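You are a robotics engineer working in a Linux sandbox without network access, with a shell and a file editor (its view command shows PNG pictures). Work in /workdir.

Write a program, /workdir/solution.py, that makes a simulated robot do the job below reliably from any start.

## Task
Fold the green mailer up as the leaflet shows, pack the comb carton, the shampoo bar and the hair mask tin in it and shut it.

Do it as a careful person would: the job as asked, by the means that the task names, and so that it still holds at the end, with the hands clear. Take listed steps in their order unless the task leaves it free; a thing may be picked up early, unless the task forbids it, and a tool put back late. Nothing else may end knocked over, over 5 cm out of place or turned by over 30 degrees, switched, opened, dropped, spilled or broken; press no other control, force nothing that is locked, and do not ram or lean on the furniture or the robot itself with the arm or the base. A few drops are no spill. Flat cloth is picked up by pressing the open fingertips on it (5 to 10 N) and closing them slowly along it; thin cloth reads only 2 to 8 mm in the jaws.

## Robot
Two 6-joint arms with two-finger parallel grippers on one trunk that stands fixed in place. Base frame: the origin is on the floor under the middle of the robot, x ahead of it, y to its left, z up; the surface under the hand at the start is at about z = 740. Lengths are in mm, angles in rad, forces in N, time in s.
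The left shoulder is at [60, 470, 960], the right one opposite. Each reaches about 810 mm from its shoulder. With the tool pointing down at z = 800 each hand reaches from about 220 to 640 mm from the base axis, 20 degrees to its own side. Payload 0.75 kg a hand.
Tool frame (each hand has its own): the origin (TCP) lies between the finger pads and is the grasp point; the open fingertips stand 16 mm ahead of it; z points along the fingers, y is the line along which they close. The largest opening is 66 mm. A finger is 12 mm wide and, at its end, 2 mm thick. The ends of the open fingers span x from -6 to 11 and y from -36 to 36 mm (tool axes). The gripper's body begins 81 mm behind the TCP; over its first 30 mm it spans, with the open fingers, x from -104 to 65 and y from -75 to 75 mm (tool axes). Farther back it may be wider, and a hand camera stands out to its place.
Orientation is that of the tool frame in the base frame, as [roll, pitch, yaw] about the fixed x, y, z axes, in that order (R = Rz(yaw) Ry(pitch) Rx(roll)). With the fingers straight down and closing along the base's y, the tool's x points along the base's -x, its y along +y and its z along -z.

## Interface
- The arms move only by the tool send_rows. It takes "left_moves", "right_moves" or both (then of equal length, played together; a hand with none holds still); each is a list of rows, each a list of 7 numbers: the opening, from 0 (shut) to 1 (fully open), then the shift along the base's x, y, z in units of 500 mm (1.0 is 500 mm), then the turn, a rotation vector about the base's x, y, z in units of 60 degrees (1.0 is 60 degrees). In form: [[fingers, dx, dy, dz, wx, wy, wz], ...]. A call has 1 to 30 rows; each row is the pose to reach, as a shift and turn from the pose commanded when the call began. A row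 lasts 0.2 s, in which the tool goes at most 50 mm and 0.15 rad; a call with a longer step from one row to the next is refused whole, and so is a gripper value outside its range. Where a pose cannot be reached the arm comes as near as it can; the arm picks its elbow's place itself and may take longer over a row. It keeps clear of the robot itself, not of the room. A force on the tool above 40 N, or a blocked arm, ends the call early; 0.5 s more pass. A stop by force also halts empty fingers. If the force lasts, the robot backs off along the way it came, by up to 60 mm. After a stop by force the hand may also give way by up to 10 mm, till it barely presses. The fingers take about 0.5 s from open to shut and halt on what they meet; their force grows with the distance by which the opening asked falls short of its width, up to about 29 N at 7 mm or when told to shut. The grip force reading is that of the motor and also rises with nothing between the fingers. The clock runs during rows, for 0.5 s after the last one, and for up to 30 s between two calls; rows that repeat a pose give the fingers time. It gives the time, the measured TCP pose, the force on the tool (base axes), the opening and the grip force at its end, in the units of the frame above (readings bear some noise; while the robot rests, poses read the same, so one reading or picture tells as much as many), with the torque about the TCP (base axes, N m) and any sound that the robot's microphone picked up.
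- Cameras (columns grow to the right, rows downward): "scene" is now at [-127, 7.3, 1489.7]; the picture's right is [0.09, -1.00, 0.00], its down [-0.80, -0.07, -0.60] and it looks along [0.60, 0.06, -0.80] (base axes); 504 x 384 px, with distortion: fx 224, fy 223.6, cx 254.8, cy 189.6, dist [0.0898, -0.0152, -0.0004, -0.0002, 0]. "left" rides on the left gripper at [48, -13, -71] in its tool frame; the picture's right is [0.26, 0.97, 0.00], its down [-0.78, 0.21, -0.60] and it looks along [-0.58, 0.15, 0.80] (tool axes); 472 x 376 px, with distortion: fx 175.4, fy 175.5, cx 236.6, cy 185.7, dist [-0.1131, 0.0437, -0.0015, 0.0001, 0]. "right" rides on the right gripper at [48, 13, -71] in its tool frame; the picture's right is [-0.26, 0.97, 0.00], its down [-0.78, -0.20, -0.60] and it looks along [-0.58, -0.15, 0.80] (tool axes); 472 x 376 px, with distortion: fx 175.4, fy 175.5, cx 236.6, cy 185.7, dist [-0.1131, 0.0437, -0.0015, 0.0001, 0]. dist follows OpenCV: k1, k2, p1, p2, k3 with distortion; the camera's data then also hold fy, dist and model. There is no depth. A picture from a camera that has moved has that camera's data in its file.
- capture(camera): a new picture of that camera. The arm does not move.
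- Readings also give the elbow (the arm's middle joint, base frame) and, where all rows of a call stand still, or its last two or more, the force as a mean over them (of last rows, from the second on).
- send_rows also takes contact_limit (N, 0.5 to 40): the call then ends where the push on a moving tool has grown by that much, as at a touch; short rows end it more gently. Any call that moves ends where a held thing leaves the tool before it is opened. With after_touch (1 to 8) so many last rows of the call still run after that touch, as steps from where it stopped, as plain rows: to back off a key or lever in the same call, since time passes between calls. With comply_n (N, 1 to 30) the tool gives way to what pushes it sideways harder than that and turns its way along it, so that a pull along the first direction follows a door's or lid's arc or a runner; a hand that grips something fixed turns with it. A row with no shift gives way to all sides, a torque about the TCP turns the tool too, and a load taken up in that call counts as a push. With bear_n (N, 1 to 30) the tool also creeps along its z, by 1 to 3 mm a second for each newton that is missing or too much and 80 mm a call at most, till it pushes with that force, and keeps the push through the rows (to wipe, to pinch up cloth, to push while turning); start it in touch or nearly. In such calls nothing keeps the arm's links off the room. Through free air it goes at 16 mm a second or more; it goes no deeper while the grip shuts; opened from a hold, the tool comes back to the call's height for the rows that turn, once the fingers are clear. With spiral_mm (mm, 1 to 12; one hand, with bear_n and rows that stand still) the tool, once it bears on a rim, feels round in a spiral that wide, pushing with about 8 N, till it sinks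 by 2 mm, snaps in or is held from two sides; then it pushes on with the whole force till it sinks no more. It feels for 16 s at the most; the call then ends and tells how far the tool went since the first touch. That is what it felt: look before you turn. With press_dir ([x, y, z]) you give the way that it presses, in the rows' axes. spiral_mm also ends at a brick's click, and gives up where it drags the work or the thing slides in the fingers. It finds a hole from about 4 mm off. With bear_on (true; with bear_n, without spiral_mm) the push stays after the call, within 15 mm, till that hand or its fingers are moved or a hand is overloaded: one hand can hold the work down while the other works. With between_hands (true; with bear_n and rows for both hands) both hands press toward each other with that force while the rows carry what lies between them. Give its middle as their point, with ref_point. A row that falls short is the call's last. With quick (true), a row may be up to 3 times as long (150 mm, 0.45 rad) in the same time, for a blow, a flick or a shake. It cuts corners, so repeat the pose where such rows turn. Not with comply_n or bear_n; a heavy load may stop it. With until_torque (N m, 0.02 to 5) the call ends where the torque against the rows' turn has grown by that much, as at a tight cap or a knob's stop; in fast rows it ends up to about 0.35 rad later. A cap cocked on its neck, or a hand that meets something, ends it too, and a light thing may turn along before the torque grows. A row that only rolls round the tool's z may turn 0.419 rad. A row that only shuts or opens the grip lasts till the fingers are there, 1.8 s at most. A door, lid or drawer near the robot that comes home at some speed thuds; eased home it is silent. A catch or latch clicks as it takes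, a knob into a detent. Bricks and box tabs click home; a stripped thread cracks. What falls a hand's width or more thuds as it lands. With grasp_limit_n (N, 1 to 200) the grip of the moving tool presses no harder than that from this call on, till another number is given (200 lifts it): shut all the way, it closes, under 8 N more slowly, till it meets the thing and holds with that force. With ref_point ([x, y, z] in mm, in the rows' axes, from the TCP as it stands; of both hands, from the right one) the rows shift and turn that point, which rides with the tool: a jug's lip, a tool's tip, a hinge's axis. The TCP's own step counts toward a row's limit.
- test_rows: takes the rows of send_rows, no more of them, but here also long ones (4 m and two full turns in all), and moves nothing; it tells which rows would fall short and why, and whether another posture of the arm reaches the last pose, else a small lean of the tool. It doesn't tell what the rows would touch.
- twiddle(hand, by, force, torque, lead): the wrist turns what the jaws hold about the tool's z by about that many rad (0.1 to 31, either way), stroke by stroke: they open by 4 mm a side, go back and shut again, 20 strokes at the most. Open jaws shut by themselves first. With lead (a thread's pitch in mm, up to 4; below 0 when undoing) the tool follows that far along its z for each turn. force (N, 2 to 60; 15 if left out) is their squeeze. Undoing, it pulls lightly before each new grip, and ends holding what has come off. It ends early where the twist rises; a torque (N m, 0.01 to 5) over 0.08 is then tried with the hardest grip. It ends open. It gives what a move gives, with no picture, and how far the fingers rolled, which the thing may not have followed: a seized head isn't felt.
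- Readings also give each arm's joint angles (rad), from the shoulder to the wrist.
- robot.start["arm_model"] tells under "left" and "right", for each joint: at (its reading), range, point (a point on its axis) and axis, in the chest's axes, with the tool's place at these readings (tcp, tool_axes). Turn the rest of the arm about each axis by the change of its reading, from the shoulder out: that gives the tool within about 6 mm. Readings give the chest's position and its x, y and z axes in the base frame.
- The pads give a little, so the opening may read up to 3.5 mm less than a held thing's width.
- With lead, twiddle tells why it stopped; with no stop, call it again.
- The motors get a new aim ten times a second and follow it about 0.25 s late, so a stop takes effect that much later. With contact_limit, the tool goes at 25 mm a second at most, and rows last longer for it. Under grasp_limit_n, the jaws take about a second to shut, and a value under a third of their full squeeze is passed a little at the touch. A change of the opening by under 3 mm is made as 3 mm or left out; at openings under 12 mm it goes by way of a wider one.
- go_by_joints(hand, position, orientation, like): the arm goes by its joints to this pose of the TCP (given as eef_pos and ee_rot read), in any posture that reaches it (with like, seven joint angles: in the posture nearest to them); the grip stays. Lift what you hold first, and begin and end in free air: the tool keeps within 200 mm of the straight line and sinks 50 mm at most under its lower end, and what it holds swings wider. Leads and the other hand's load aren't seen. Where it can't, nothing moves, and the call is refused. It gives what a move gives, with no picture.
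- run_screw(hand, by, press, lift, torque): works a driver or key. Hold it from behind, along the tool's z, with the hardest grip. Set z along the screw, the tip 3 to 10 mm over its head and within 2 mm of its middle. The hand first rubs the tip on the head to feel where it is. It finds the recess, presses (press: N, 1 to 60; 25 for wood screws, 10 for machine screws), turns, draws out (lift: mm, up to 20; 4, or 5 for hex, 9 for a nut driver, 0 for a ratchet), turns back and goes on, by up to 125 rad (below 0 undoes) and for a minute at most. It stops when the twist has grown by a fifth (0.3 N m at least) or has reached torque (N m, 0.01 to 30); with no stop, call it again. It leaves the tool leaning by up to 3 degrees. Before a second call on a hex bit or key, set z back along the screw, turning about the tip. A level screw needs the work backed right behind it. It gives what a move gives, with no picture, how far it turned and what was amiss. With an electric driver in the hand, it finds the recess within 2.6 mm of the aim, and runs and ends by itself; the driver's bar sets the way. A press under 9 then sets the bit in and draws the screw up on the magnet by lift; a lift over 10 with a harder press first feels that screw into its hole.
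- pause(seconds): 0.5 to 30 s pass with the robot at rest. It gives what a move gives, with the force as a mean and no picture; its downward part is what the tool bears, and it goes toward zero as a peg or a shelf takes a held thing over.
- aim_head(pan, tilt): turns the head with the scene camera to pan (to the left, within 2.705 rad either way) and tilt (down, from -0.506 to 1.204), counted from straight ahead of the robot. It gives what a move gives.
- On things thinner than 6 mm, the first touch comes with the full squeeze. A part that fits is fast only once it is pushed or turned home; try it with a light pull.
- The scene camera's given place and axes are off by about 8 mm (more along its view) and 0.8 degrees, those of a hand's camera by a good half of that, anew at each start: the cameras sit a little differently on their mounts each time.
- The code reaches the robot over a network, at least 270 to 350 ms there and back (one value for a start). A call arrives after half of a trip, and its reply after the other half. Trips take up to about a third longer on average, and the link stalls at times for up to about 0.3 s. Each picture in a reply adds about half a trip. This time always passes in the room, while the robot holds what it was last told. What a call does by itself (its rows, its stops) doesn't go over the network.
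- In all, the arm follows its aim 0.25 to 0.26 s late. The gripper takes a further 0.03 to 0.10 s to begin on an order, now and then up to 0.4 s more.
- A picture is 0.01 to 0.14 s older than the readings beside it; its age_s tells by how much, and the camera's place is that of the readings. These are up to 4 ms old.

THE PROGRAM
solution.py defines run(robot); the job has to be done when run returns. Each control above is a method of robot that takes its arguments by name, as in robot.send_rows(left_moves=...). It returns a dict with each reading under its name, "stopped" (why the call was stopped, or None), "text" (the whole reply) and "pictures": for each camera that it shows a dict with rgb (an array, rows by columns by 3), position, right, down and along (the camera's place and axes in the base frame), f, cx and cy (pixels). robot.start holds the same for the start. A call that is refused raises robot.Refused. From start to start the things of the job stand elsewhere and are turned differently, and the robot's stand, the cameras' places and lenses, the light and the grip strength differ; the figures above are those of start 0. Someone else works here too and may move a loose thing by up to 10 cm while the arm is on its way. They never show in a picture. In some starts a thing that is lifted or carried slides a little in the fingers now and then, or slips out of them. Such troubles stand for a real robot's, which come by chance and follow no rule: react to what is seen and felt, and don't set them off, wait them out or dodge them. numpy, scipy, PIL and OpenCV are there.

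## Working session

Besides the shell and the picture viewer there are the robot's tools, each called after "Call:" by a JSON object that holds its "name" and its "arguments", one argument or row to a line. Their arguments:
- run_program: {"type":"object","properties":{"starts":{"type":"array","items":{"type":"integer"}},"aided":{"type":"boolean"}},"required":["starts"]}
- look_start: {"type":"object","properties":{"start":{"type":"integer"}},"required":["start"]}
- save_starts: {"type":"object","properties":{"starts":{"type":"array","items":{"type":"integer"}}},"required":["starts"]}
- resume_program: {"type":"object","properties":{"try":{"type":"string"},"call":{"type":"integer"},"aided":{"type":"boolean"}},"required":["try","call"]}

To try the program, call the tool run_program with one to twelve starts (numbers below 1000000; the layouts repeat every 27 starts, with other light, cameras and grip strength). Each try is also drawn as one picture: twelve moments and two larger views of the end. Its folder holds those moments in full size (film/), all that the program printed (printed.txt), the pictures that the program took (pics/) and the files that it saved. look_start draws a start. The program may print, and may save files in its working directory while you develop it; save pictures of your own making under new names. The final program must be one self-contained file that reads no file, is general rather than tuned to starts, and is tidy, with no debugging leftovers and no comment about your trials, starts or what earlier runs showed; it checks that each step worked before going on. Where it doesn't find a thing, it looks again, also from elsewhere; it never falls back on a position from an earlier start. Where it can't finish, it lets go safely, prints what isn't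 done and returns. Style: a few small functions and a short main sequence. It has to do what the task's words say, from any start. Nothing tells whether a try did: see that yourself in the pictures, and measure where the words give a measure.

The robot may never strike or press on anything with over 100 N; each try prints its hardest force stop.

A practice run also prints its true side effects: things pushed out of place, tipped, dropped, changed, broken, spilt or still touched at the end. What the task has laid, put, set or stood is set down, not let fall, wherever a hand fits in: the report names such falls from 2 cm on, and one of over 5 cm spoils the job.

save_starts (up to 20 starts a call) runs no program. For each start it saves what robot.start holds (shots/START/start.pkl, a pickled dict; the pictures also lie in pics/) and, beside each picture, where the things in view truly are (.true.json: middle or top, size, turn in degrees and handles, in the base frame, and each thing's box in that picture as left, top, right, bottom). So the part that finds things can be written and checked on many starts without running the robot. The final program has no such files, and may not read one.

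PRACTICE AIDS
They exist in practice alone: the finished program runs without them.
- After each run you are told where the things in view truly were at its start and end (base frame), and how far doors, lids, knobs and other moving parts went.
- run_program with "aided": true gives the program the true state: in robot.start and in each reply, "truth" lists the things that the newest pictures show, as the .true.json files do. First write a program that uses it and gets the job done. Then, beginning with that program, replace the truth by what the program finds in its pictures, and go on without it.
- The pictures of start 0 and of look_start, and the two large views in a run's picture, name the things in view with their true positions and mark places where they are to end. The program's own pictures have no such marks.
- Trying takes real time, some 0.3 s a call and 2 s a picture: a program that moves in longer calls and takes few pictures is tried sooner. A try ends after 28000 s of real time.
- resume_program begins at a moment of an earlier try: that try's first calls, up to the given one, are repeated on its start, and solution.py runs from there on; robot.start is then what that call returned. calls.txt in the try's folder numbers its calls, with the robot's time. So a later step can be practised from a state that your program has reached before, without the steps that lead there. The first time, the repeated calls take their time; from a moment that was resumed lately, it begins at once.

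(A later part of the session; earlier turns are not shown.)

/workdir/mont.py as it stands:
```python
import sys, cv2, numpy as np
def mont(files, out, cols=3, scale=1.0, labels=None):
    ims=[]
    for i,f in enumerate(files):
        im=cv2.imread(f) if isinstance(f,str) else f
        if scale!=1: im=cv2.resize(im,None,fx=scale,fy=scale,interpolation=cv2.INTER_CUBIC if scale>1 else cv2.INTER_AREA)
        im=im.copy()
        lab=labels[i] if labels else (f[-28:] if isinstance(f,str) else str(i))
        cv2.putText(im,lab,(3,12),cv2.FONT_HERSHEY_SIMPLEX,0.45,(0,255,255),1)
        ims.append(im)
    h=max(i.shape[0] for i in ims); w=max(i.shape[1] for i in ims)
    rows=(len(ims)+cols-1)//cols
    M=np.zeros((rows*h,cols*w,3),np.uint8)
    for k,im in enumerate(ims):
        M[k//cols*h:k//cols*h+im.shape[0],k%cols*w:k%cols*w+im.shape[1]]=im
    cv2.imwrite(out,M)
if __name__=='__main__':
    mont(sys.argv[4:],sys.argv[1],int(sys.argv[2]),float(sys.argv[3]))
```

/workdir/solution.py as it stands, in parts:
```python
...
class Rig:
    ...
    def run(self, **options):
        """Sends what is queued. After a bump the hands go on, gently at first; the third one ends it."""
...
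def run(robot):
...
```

View /workdir/v/a.png

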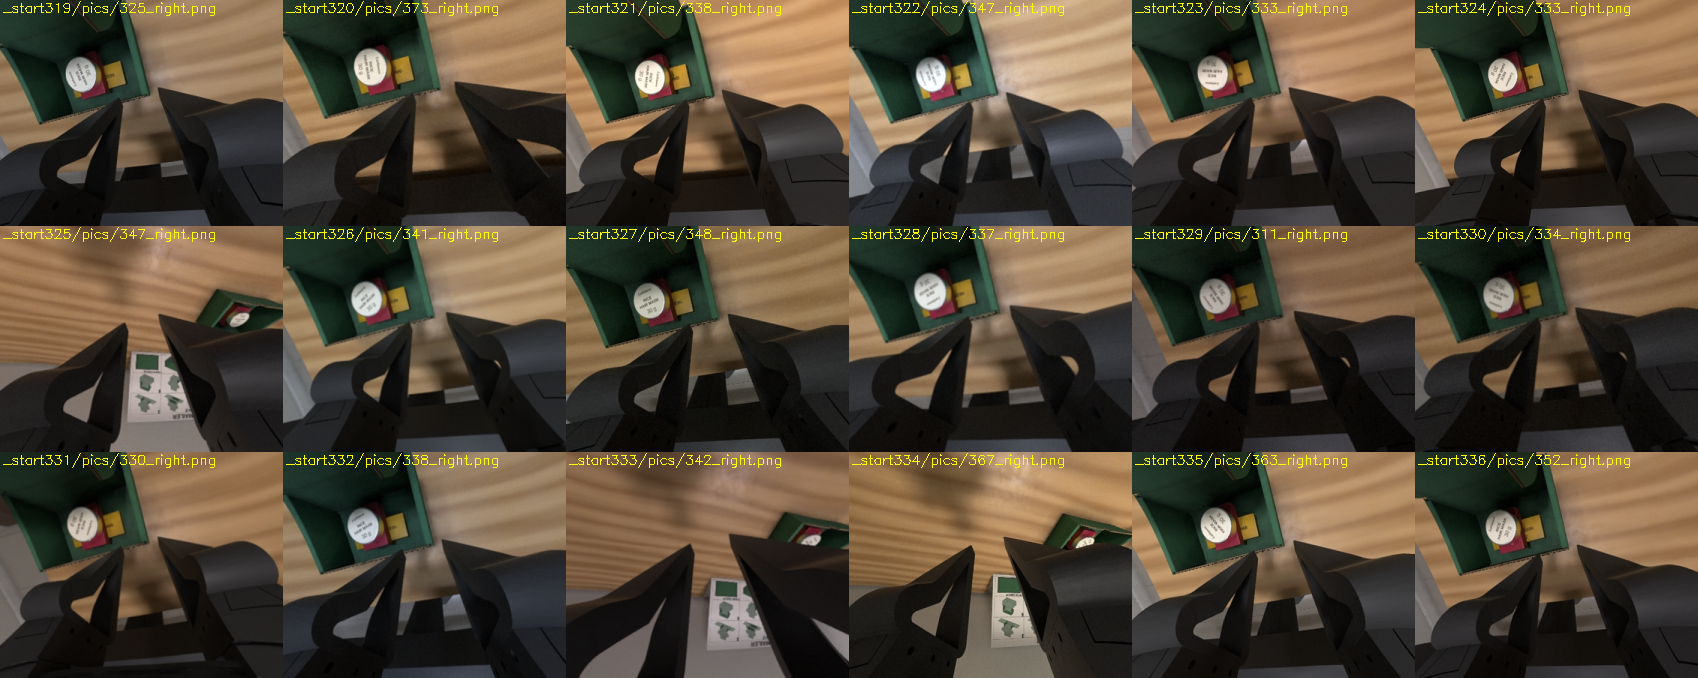

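View /workdir/v/b.png

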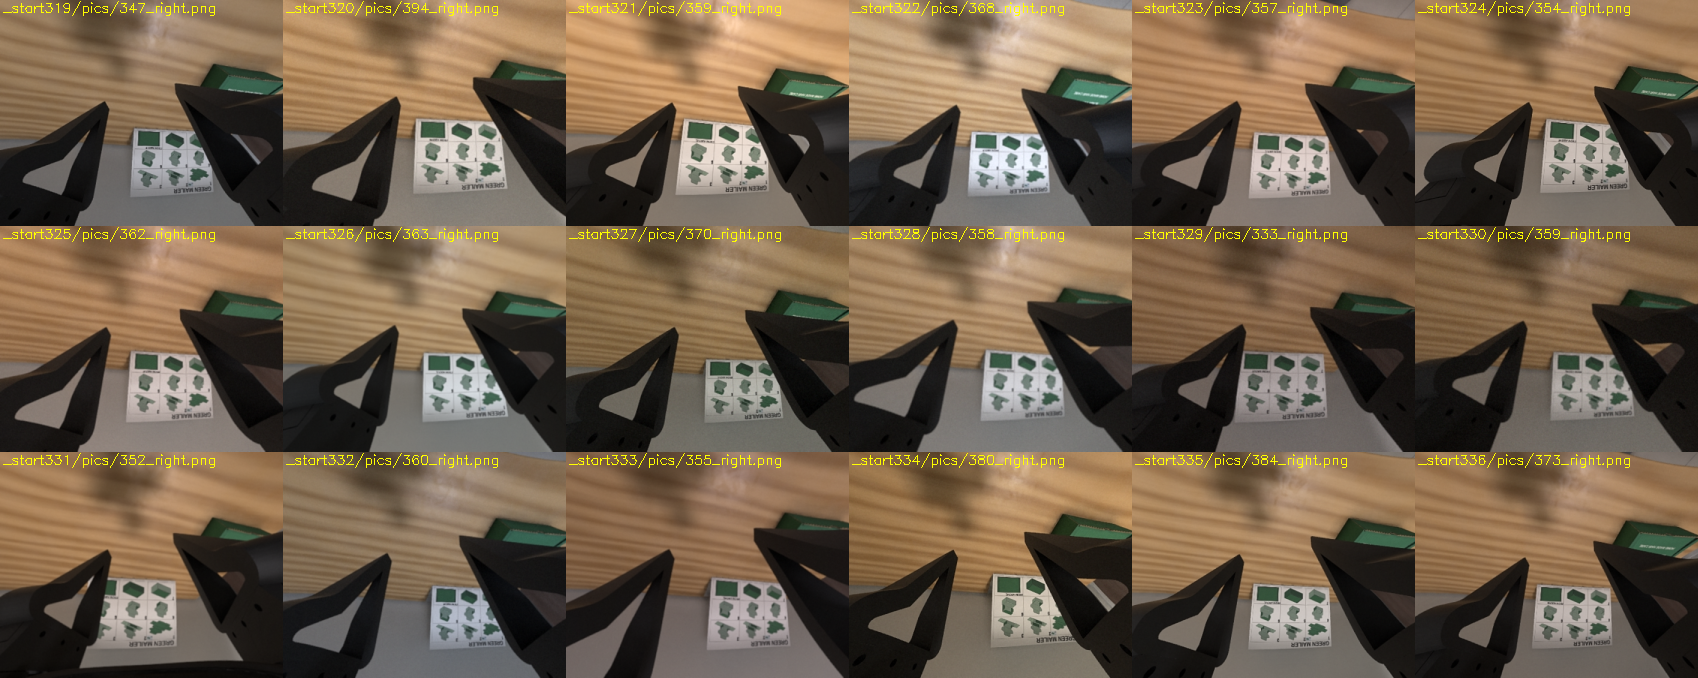

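```bash
cd /workdir && python3 - <<'E'
import glob,subprocess,os
fs=[]
for d in ['runs/127_start325','runs/128_start333','runs/128_start334']:
    r=sorted(glob.glob(d+'/pics/*_right.png')); l=sorted(glob.glob(d+'/pics/*_left.png'))
    fs+= [r[-4],l[-3],l[-2],l[-1]]
subprocess.run(['python3','mont.py','v/a.png','4','0.8']+fs)
E
awk '{$1="";$2="";$3=""; print}' runs/128_start331/calls.txt | sort | uniq -c | sort -rn | head -20; cat runs/128_start331/printed.txt; sed -n '/^def peel_handle/,/^def handle_grip/p' solution.py
```

```text
    202    send_rows
     92    capture
      8    go_by_joints
      1    aim_head
The mailer is folded, packed and shut.
def peel_handle(job, force):
    """One fingertip presses beside the ear's crease, the other lifts its edge by friction. Tells whether it is up."""
    rig = job.rig
    grip = lambda angle, z, shift: raised(job.box @ job.panel(HANDLE, {HANDLE: angle}) @ tip_at(
        [146.5 - shift, 88, 0], axes(2.9, 180, 270), TIP - 30 * Y), z)
    job.hover(RIGHT, lambda: grip(-1.5, 30, 0), 60)
    top = max(a for a in range(25, 51, 5) if a == 25 or margin(rig[RIGHT].joints(grip(a, 6, 0))) > 0.06)
    rig.go({RIGHT: grip(-1.5, -1, 0)}, speed=40)
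    job.press(RIGHT, force)
    with suppress(Stopped):
        rig.run()
        rig.go({RIGHT: lambda u: grip(mix(-1.5, 2, u), -2, 2 * u)}, speed=4, opening={RIGHT: 40})
        rig.go({RIGHT: lambda u: grip(mix(2, top, u), -2, 2.5)}, speed=60)
        rig.run(grasp_limit_n=7)
    rig.go({RIGHT: grip(top, 6, 2.5)}, opening={RIGHT: rig[RIGHT].gap + 6}, push={RIGHT: [0, 0, 0]}, rest=1)
    rig.go({RIGHT: grip(top / 2, 55, 0)})
    rig.run(grasp_limit_n=200)
    job.angles[HANDLE] = 18
    job.locate({HANDLE: 12})
    return job.angles[HANDLE] > 8


def handle_grip(job, angle):
```

View /workdir/v/a.png

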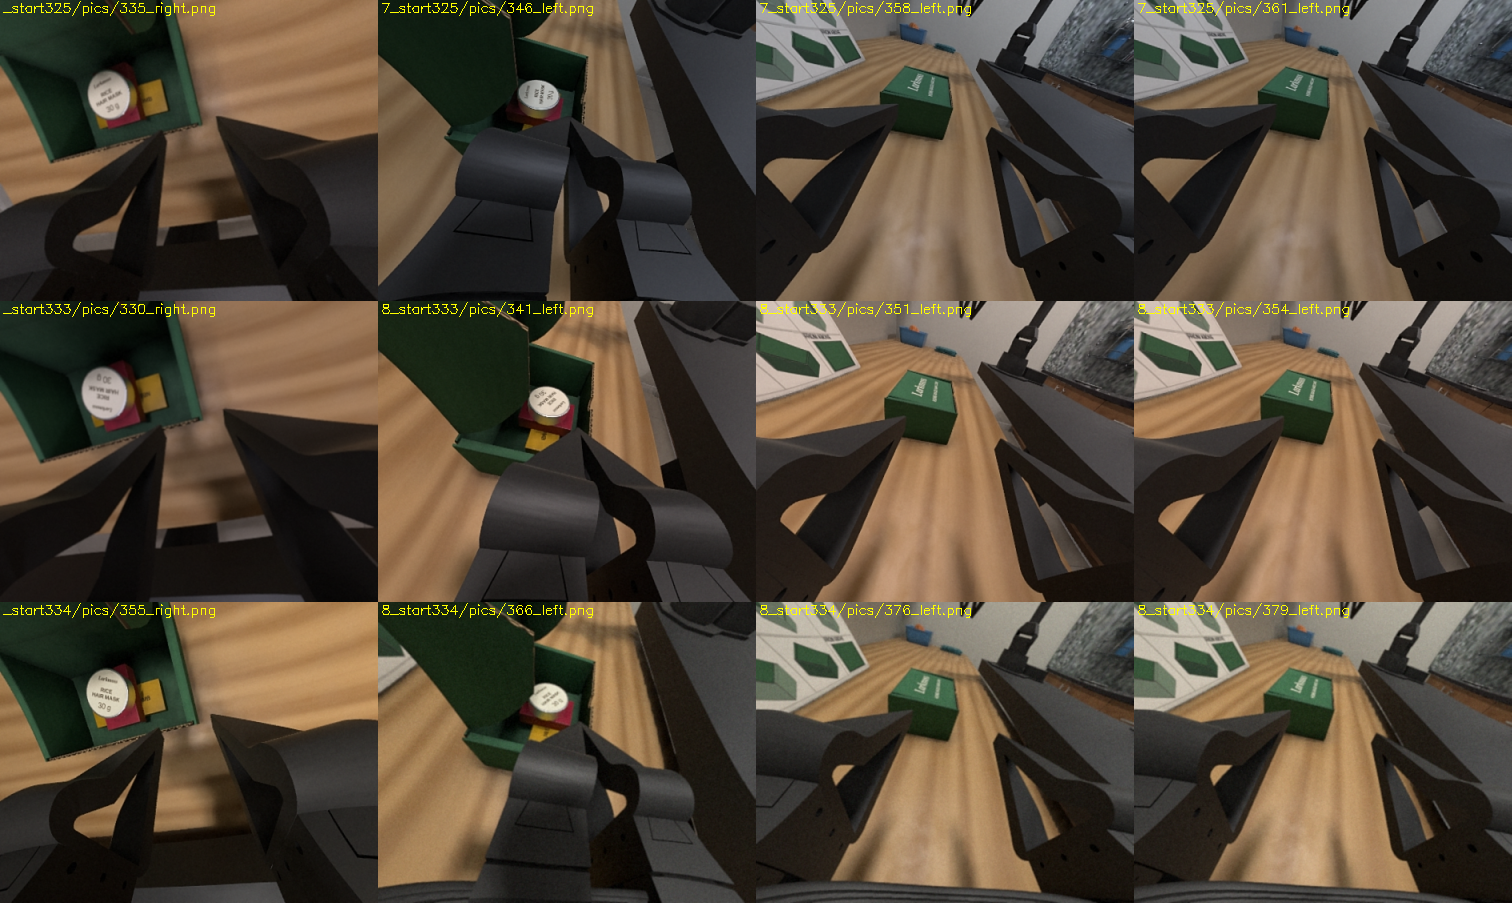

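```bash
cd /workdir && grep -n "Stopped" solution.py; sed -n '/    def run(self/,/^    def [a-z_]*(self.*$/p' solution.py | head -70; python3 - <<'E'
def seq(d):
    out=[];t0=0
    for l in open(d+'/calls.txt'):
        p=l.split()
        t=float(p[1]); out.append((int(p[0]),p[3][0],round(t-t0,1))); t0=t
    return out
for d in ['runs/128_start331','runs/128_start328']:
    print(d,' '.join(f'{n}{k}{dt:g}' if k!='c' else 'c' for n,k,dt in seq(d)))
E
```

```text
23:class Stopped(Failed):
317:                raise Stopped(stop.partition(";")[0])
804:                with suppress(Stopped):
969:    with suppress(Stopped):
1188:        with suppress(Stopped):
1209:    with suppress(Stopped):
1688:        with suppress(Stopped):
1706:        print(f"Stopped: {trouble}. Not done: {', '.join(name for name, _ in steps)}.")
    def run(self, **options):
        """Sends what is queued. After a bump the hands go on, gently at first; the third one ends it."""
        queue, self.queue = self.queue, []
        if not queue:
            return
        poses = {h: self[h].commands(self.origin[h], [row[h] for row in queue]) for h in HANDS}
        rows, bumps = [{h: (row[h][1], poses[h][i]) for h in HANDS} for i, row in enumerate(queue)], 0
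        while rows:
            rows = self.divided(rows, 48)
            done, stop = self.send(rows[:30], options)
            rows, bumps = rows[done:], bumps + bool(stop)
            if "passed its limit" in stop and bumps < 3:
                rows = self.divided(rows[:1], 4) + rows[1:]
            elif stop:
                for arm in (self[h] for h in HANDS if f"{h} hand" in stop):
                    arm.aim, arm.push = arm.q.copy(), np.zeros(3)
                raise Stopped(stop.partition(";")[0])

    def divided(self, rows, step):
runs/128_start331 1g2.8 2g1.5 3a1.4 c 5s2.5 c 7s3.1 c 9s3.9 c 11s7.1 12s6.8 13s1.6 c 15s4.6 c 17s7.2 18s5 c 20s5.2 c 22s7.2 23s2 c 25s3.1 c 27s4.1 c 29s7.3 30s6.9 31s1.4 c 33s4.9 c 35s7 36s4.8 c 38s5.1 c 40s4.7 c c c c c 46s3.6 c 48s2.6 49s3 50s1.8 51s5 52s2.1 53s1.6 54s6.9 55s3 c 57s1.7 c 59s2.6 60s3.6 61s2.3 62s5.7 63s2 64s1.6 65s7.4 66s5.2 c 68s2.6 69s4 70s1.9 71s5.8 72s2 73s1.6 74s6.9 75s3.6 c c 78s2.2 79s3.9 80g1 81g1.1 82s4.4 83s2.4 c c 86s2.7 c c 89s2.3 90s3.1 91g1 92g1 93s4 94s2.4 c c 97s5.5 98s4.4 99s5.9 c c 102s7.1 103s1.6 104s7.3 105s2.6 106s2 c c 109s2.4 c c 112s7.2 113s6.9 c c 116s2.3 117s6.6 c c 120s3.7 121s6.9 122s6.8 123s6.9 124s3 125s3.2 c c 128s3.9 129s7 130s6.9 131s1.2 c c 134s7.2 135s6.8 136s3.1 c c 139s3.5 140s6.9 141s6.9 142s3.8 143s3.7 c c 146s6.1 147s7.1 148s6.9 149s1 c c 152s7.8 153s1.7 154s2.3 155g1.1 156g1 157s1 158s2.4 159s3.4 160s1.7 161s2.8 162s3.4 163s3.4 164s5.1 c c 167s5.4 c c 170s3.9 171s3 c c 174s1.6 c c 177s5.3 178s6.9 179s3.4 c c 182s5.7 c c 185s3.4 186s7 187s6.8 188s3.7 189s6.9 190s6.8 191s2.6 c c 194s3.9 195s7 196s6.4 c c 199s7.3 200s2.2 201s2.4 202s3.3 203s1.6 204s2.4 205s3.4 206s3.5 207s5 c c 210s7.5 211s3.4 212s4 c c 215s3.2 216s6.9 c c 219s3.3 220s4.1 221s6.8 222s1.2 c 224s2.7 225s3.8 226s1.8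 227s5.6 c c 230s3.3 231s3 232s1.6 233s6.9 234s3.6 c 236s1.8 c 238s2.7 239s3.4 240s1.8 241s6.8 242s1.6 c c 245s3.5 246s3 247s1.6 248s6.8 249s6.3 c 251s2.6 252s3 253s1.8 254s6.9 255s3.8 c c 258s3.3 259s2.7 260s1.6 261s6.9 262s6.8 263s7 264s3.4 c c 267s3.5 268s6.8 269s1 270s3.2 271s7 272s4.4 273s7.3 274s6.5 275s6.9 276s2 277s7.2 278s6.8 279s6.8 280s6 c c 283s3.5 284s6.8 285s1.1 286s6.9 287s2 288s7.2 289s6.9 290s6.8 291s5 c c 294s3.3 295s4.2 296s7.7 297s6.8 298s6.8 299s6.9 300s1.8 c c 303s6.9
runs/128_start328 1g1.8 2g1.9 3a1.5 c 5s3.2 c 7s3.6 c 9s4.2 c 11s4 c 13s4.7 c 15s6 c 17s5 c 19s6.8 c 21s3.6 c 23s4.4 c 25s4 c 27s4.7 c 29s5.7 c 31s5.2 c 33s4.6 c c c c c 39s4.1 c 41s1.9 c 43s2.7 44s3.4 45s1.9 46s2.3 47s2 48s1.7 49s7.1 50s1.4 c 52s2.6 53s3.7 54s1.9 55s5.4 56s2.1 57s1.7 58s6.6 c 60s7.1 61s1.2 c 63s4.2 c 65s7.1 66s1.1 c 68s5.9 c 70s2 c 72s2.7 73s4.1 74s1.8 75s4.3 76s2 77s1.7 78s6.3 c 80s2.7 81s4.1 82s1.8 83s5.5 84s2.1 85s1.7 86s7.4 87s6.9 88s1.2 c 90s2.7 91s3 92s1.9 93s2.8 94s2.1 95s1.7 96s7.2 97s2.7 c 99s2.7 100s3.3 101s1.9 102s6.2 103s2.1 104s1.7 105s6.1 c c 108s2.3 109s5.6 110s2.5 c c 113s4.9 114s4.3 115s6.1 c c 118s7.2 119s1.7 120s7.4 121s2.6 122s2.1 c c 125s2.8 c c 128s7.2 129s6.9 c c 132s2.3 133s6.5 c c 136s3.7 137s7 138s6.8 139s6.9 140s3.1 141s3.2 c c 144s3.8 145s7 146s6.8 147s1.3 c c 150s7.3 151s6.8 152s3.1 c c 155s3.5 156s6.9 157s6.9 158s3.7 159s3.6 c c 162s6.2 163s7.3 164s6.8 165s1 c c 168s7.8 169s1.3 170s1.6 171s2.8 172s3.5 173s3.4 174s5.1 c c c c c 180s5.5 c c 183s3.9 184s3.3 c c 187s1.8 c c 190s5.1 191s7 192s3.4 c c 195s5.8 c c 198s3.6 199s6.9 200s6.9 201s3.7 202s6.9 203s7 204s2.7 c c 207s4 208s7.1 209s6.5 c c 212s6.9 213s1.7 214s2.4 215s3.4 216s1.6 217s2.5 218s3.5 219s3.5 220s5.1 c c 223s7.2 224s3.5 225s4 c c 228s3.4 229s6.8 c c 232s3.3 233s4.1 234s6.5 c 236s2.6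 237s4.1 238s1.9 239s4.7 c c 242s3.5 243s3.1 244s1.7 245s6.9 246s4.5 c 248s2.7 249s3.7 250s1.8 251s6.9 c c 254s3.3 255s3.1 256s1.6 257s6.9 258s3.3 c 260s2.7 261s3.3 262s1.8 263s6.9 c c 266s3.3 267s2.7 268s1.6 269s7 270s6.9 271s6.8 272s3.3 c c 275s3.5 276s6.9 277s3.3 278s6.9 279s4.5 280s6.9 281s6.3 282s7 283s2.1 284s7.2 285s6.8 286s6.9 287s5.9 c c 290s3.5 291s7 292s1.1 293s7 294s2 295s7.2 296s6.9 297s6.8 298s5.1 c c 301s3.3 302s4.3 303s7.7 304s6.9 305s7 306s6.8 307s1.9 c c 310s6.9
```

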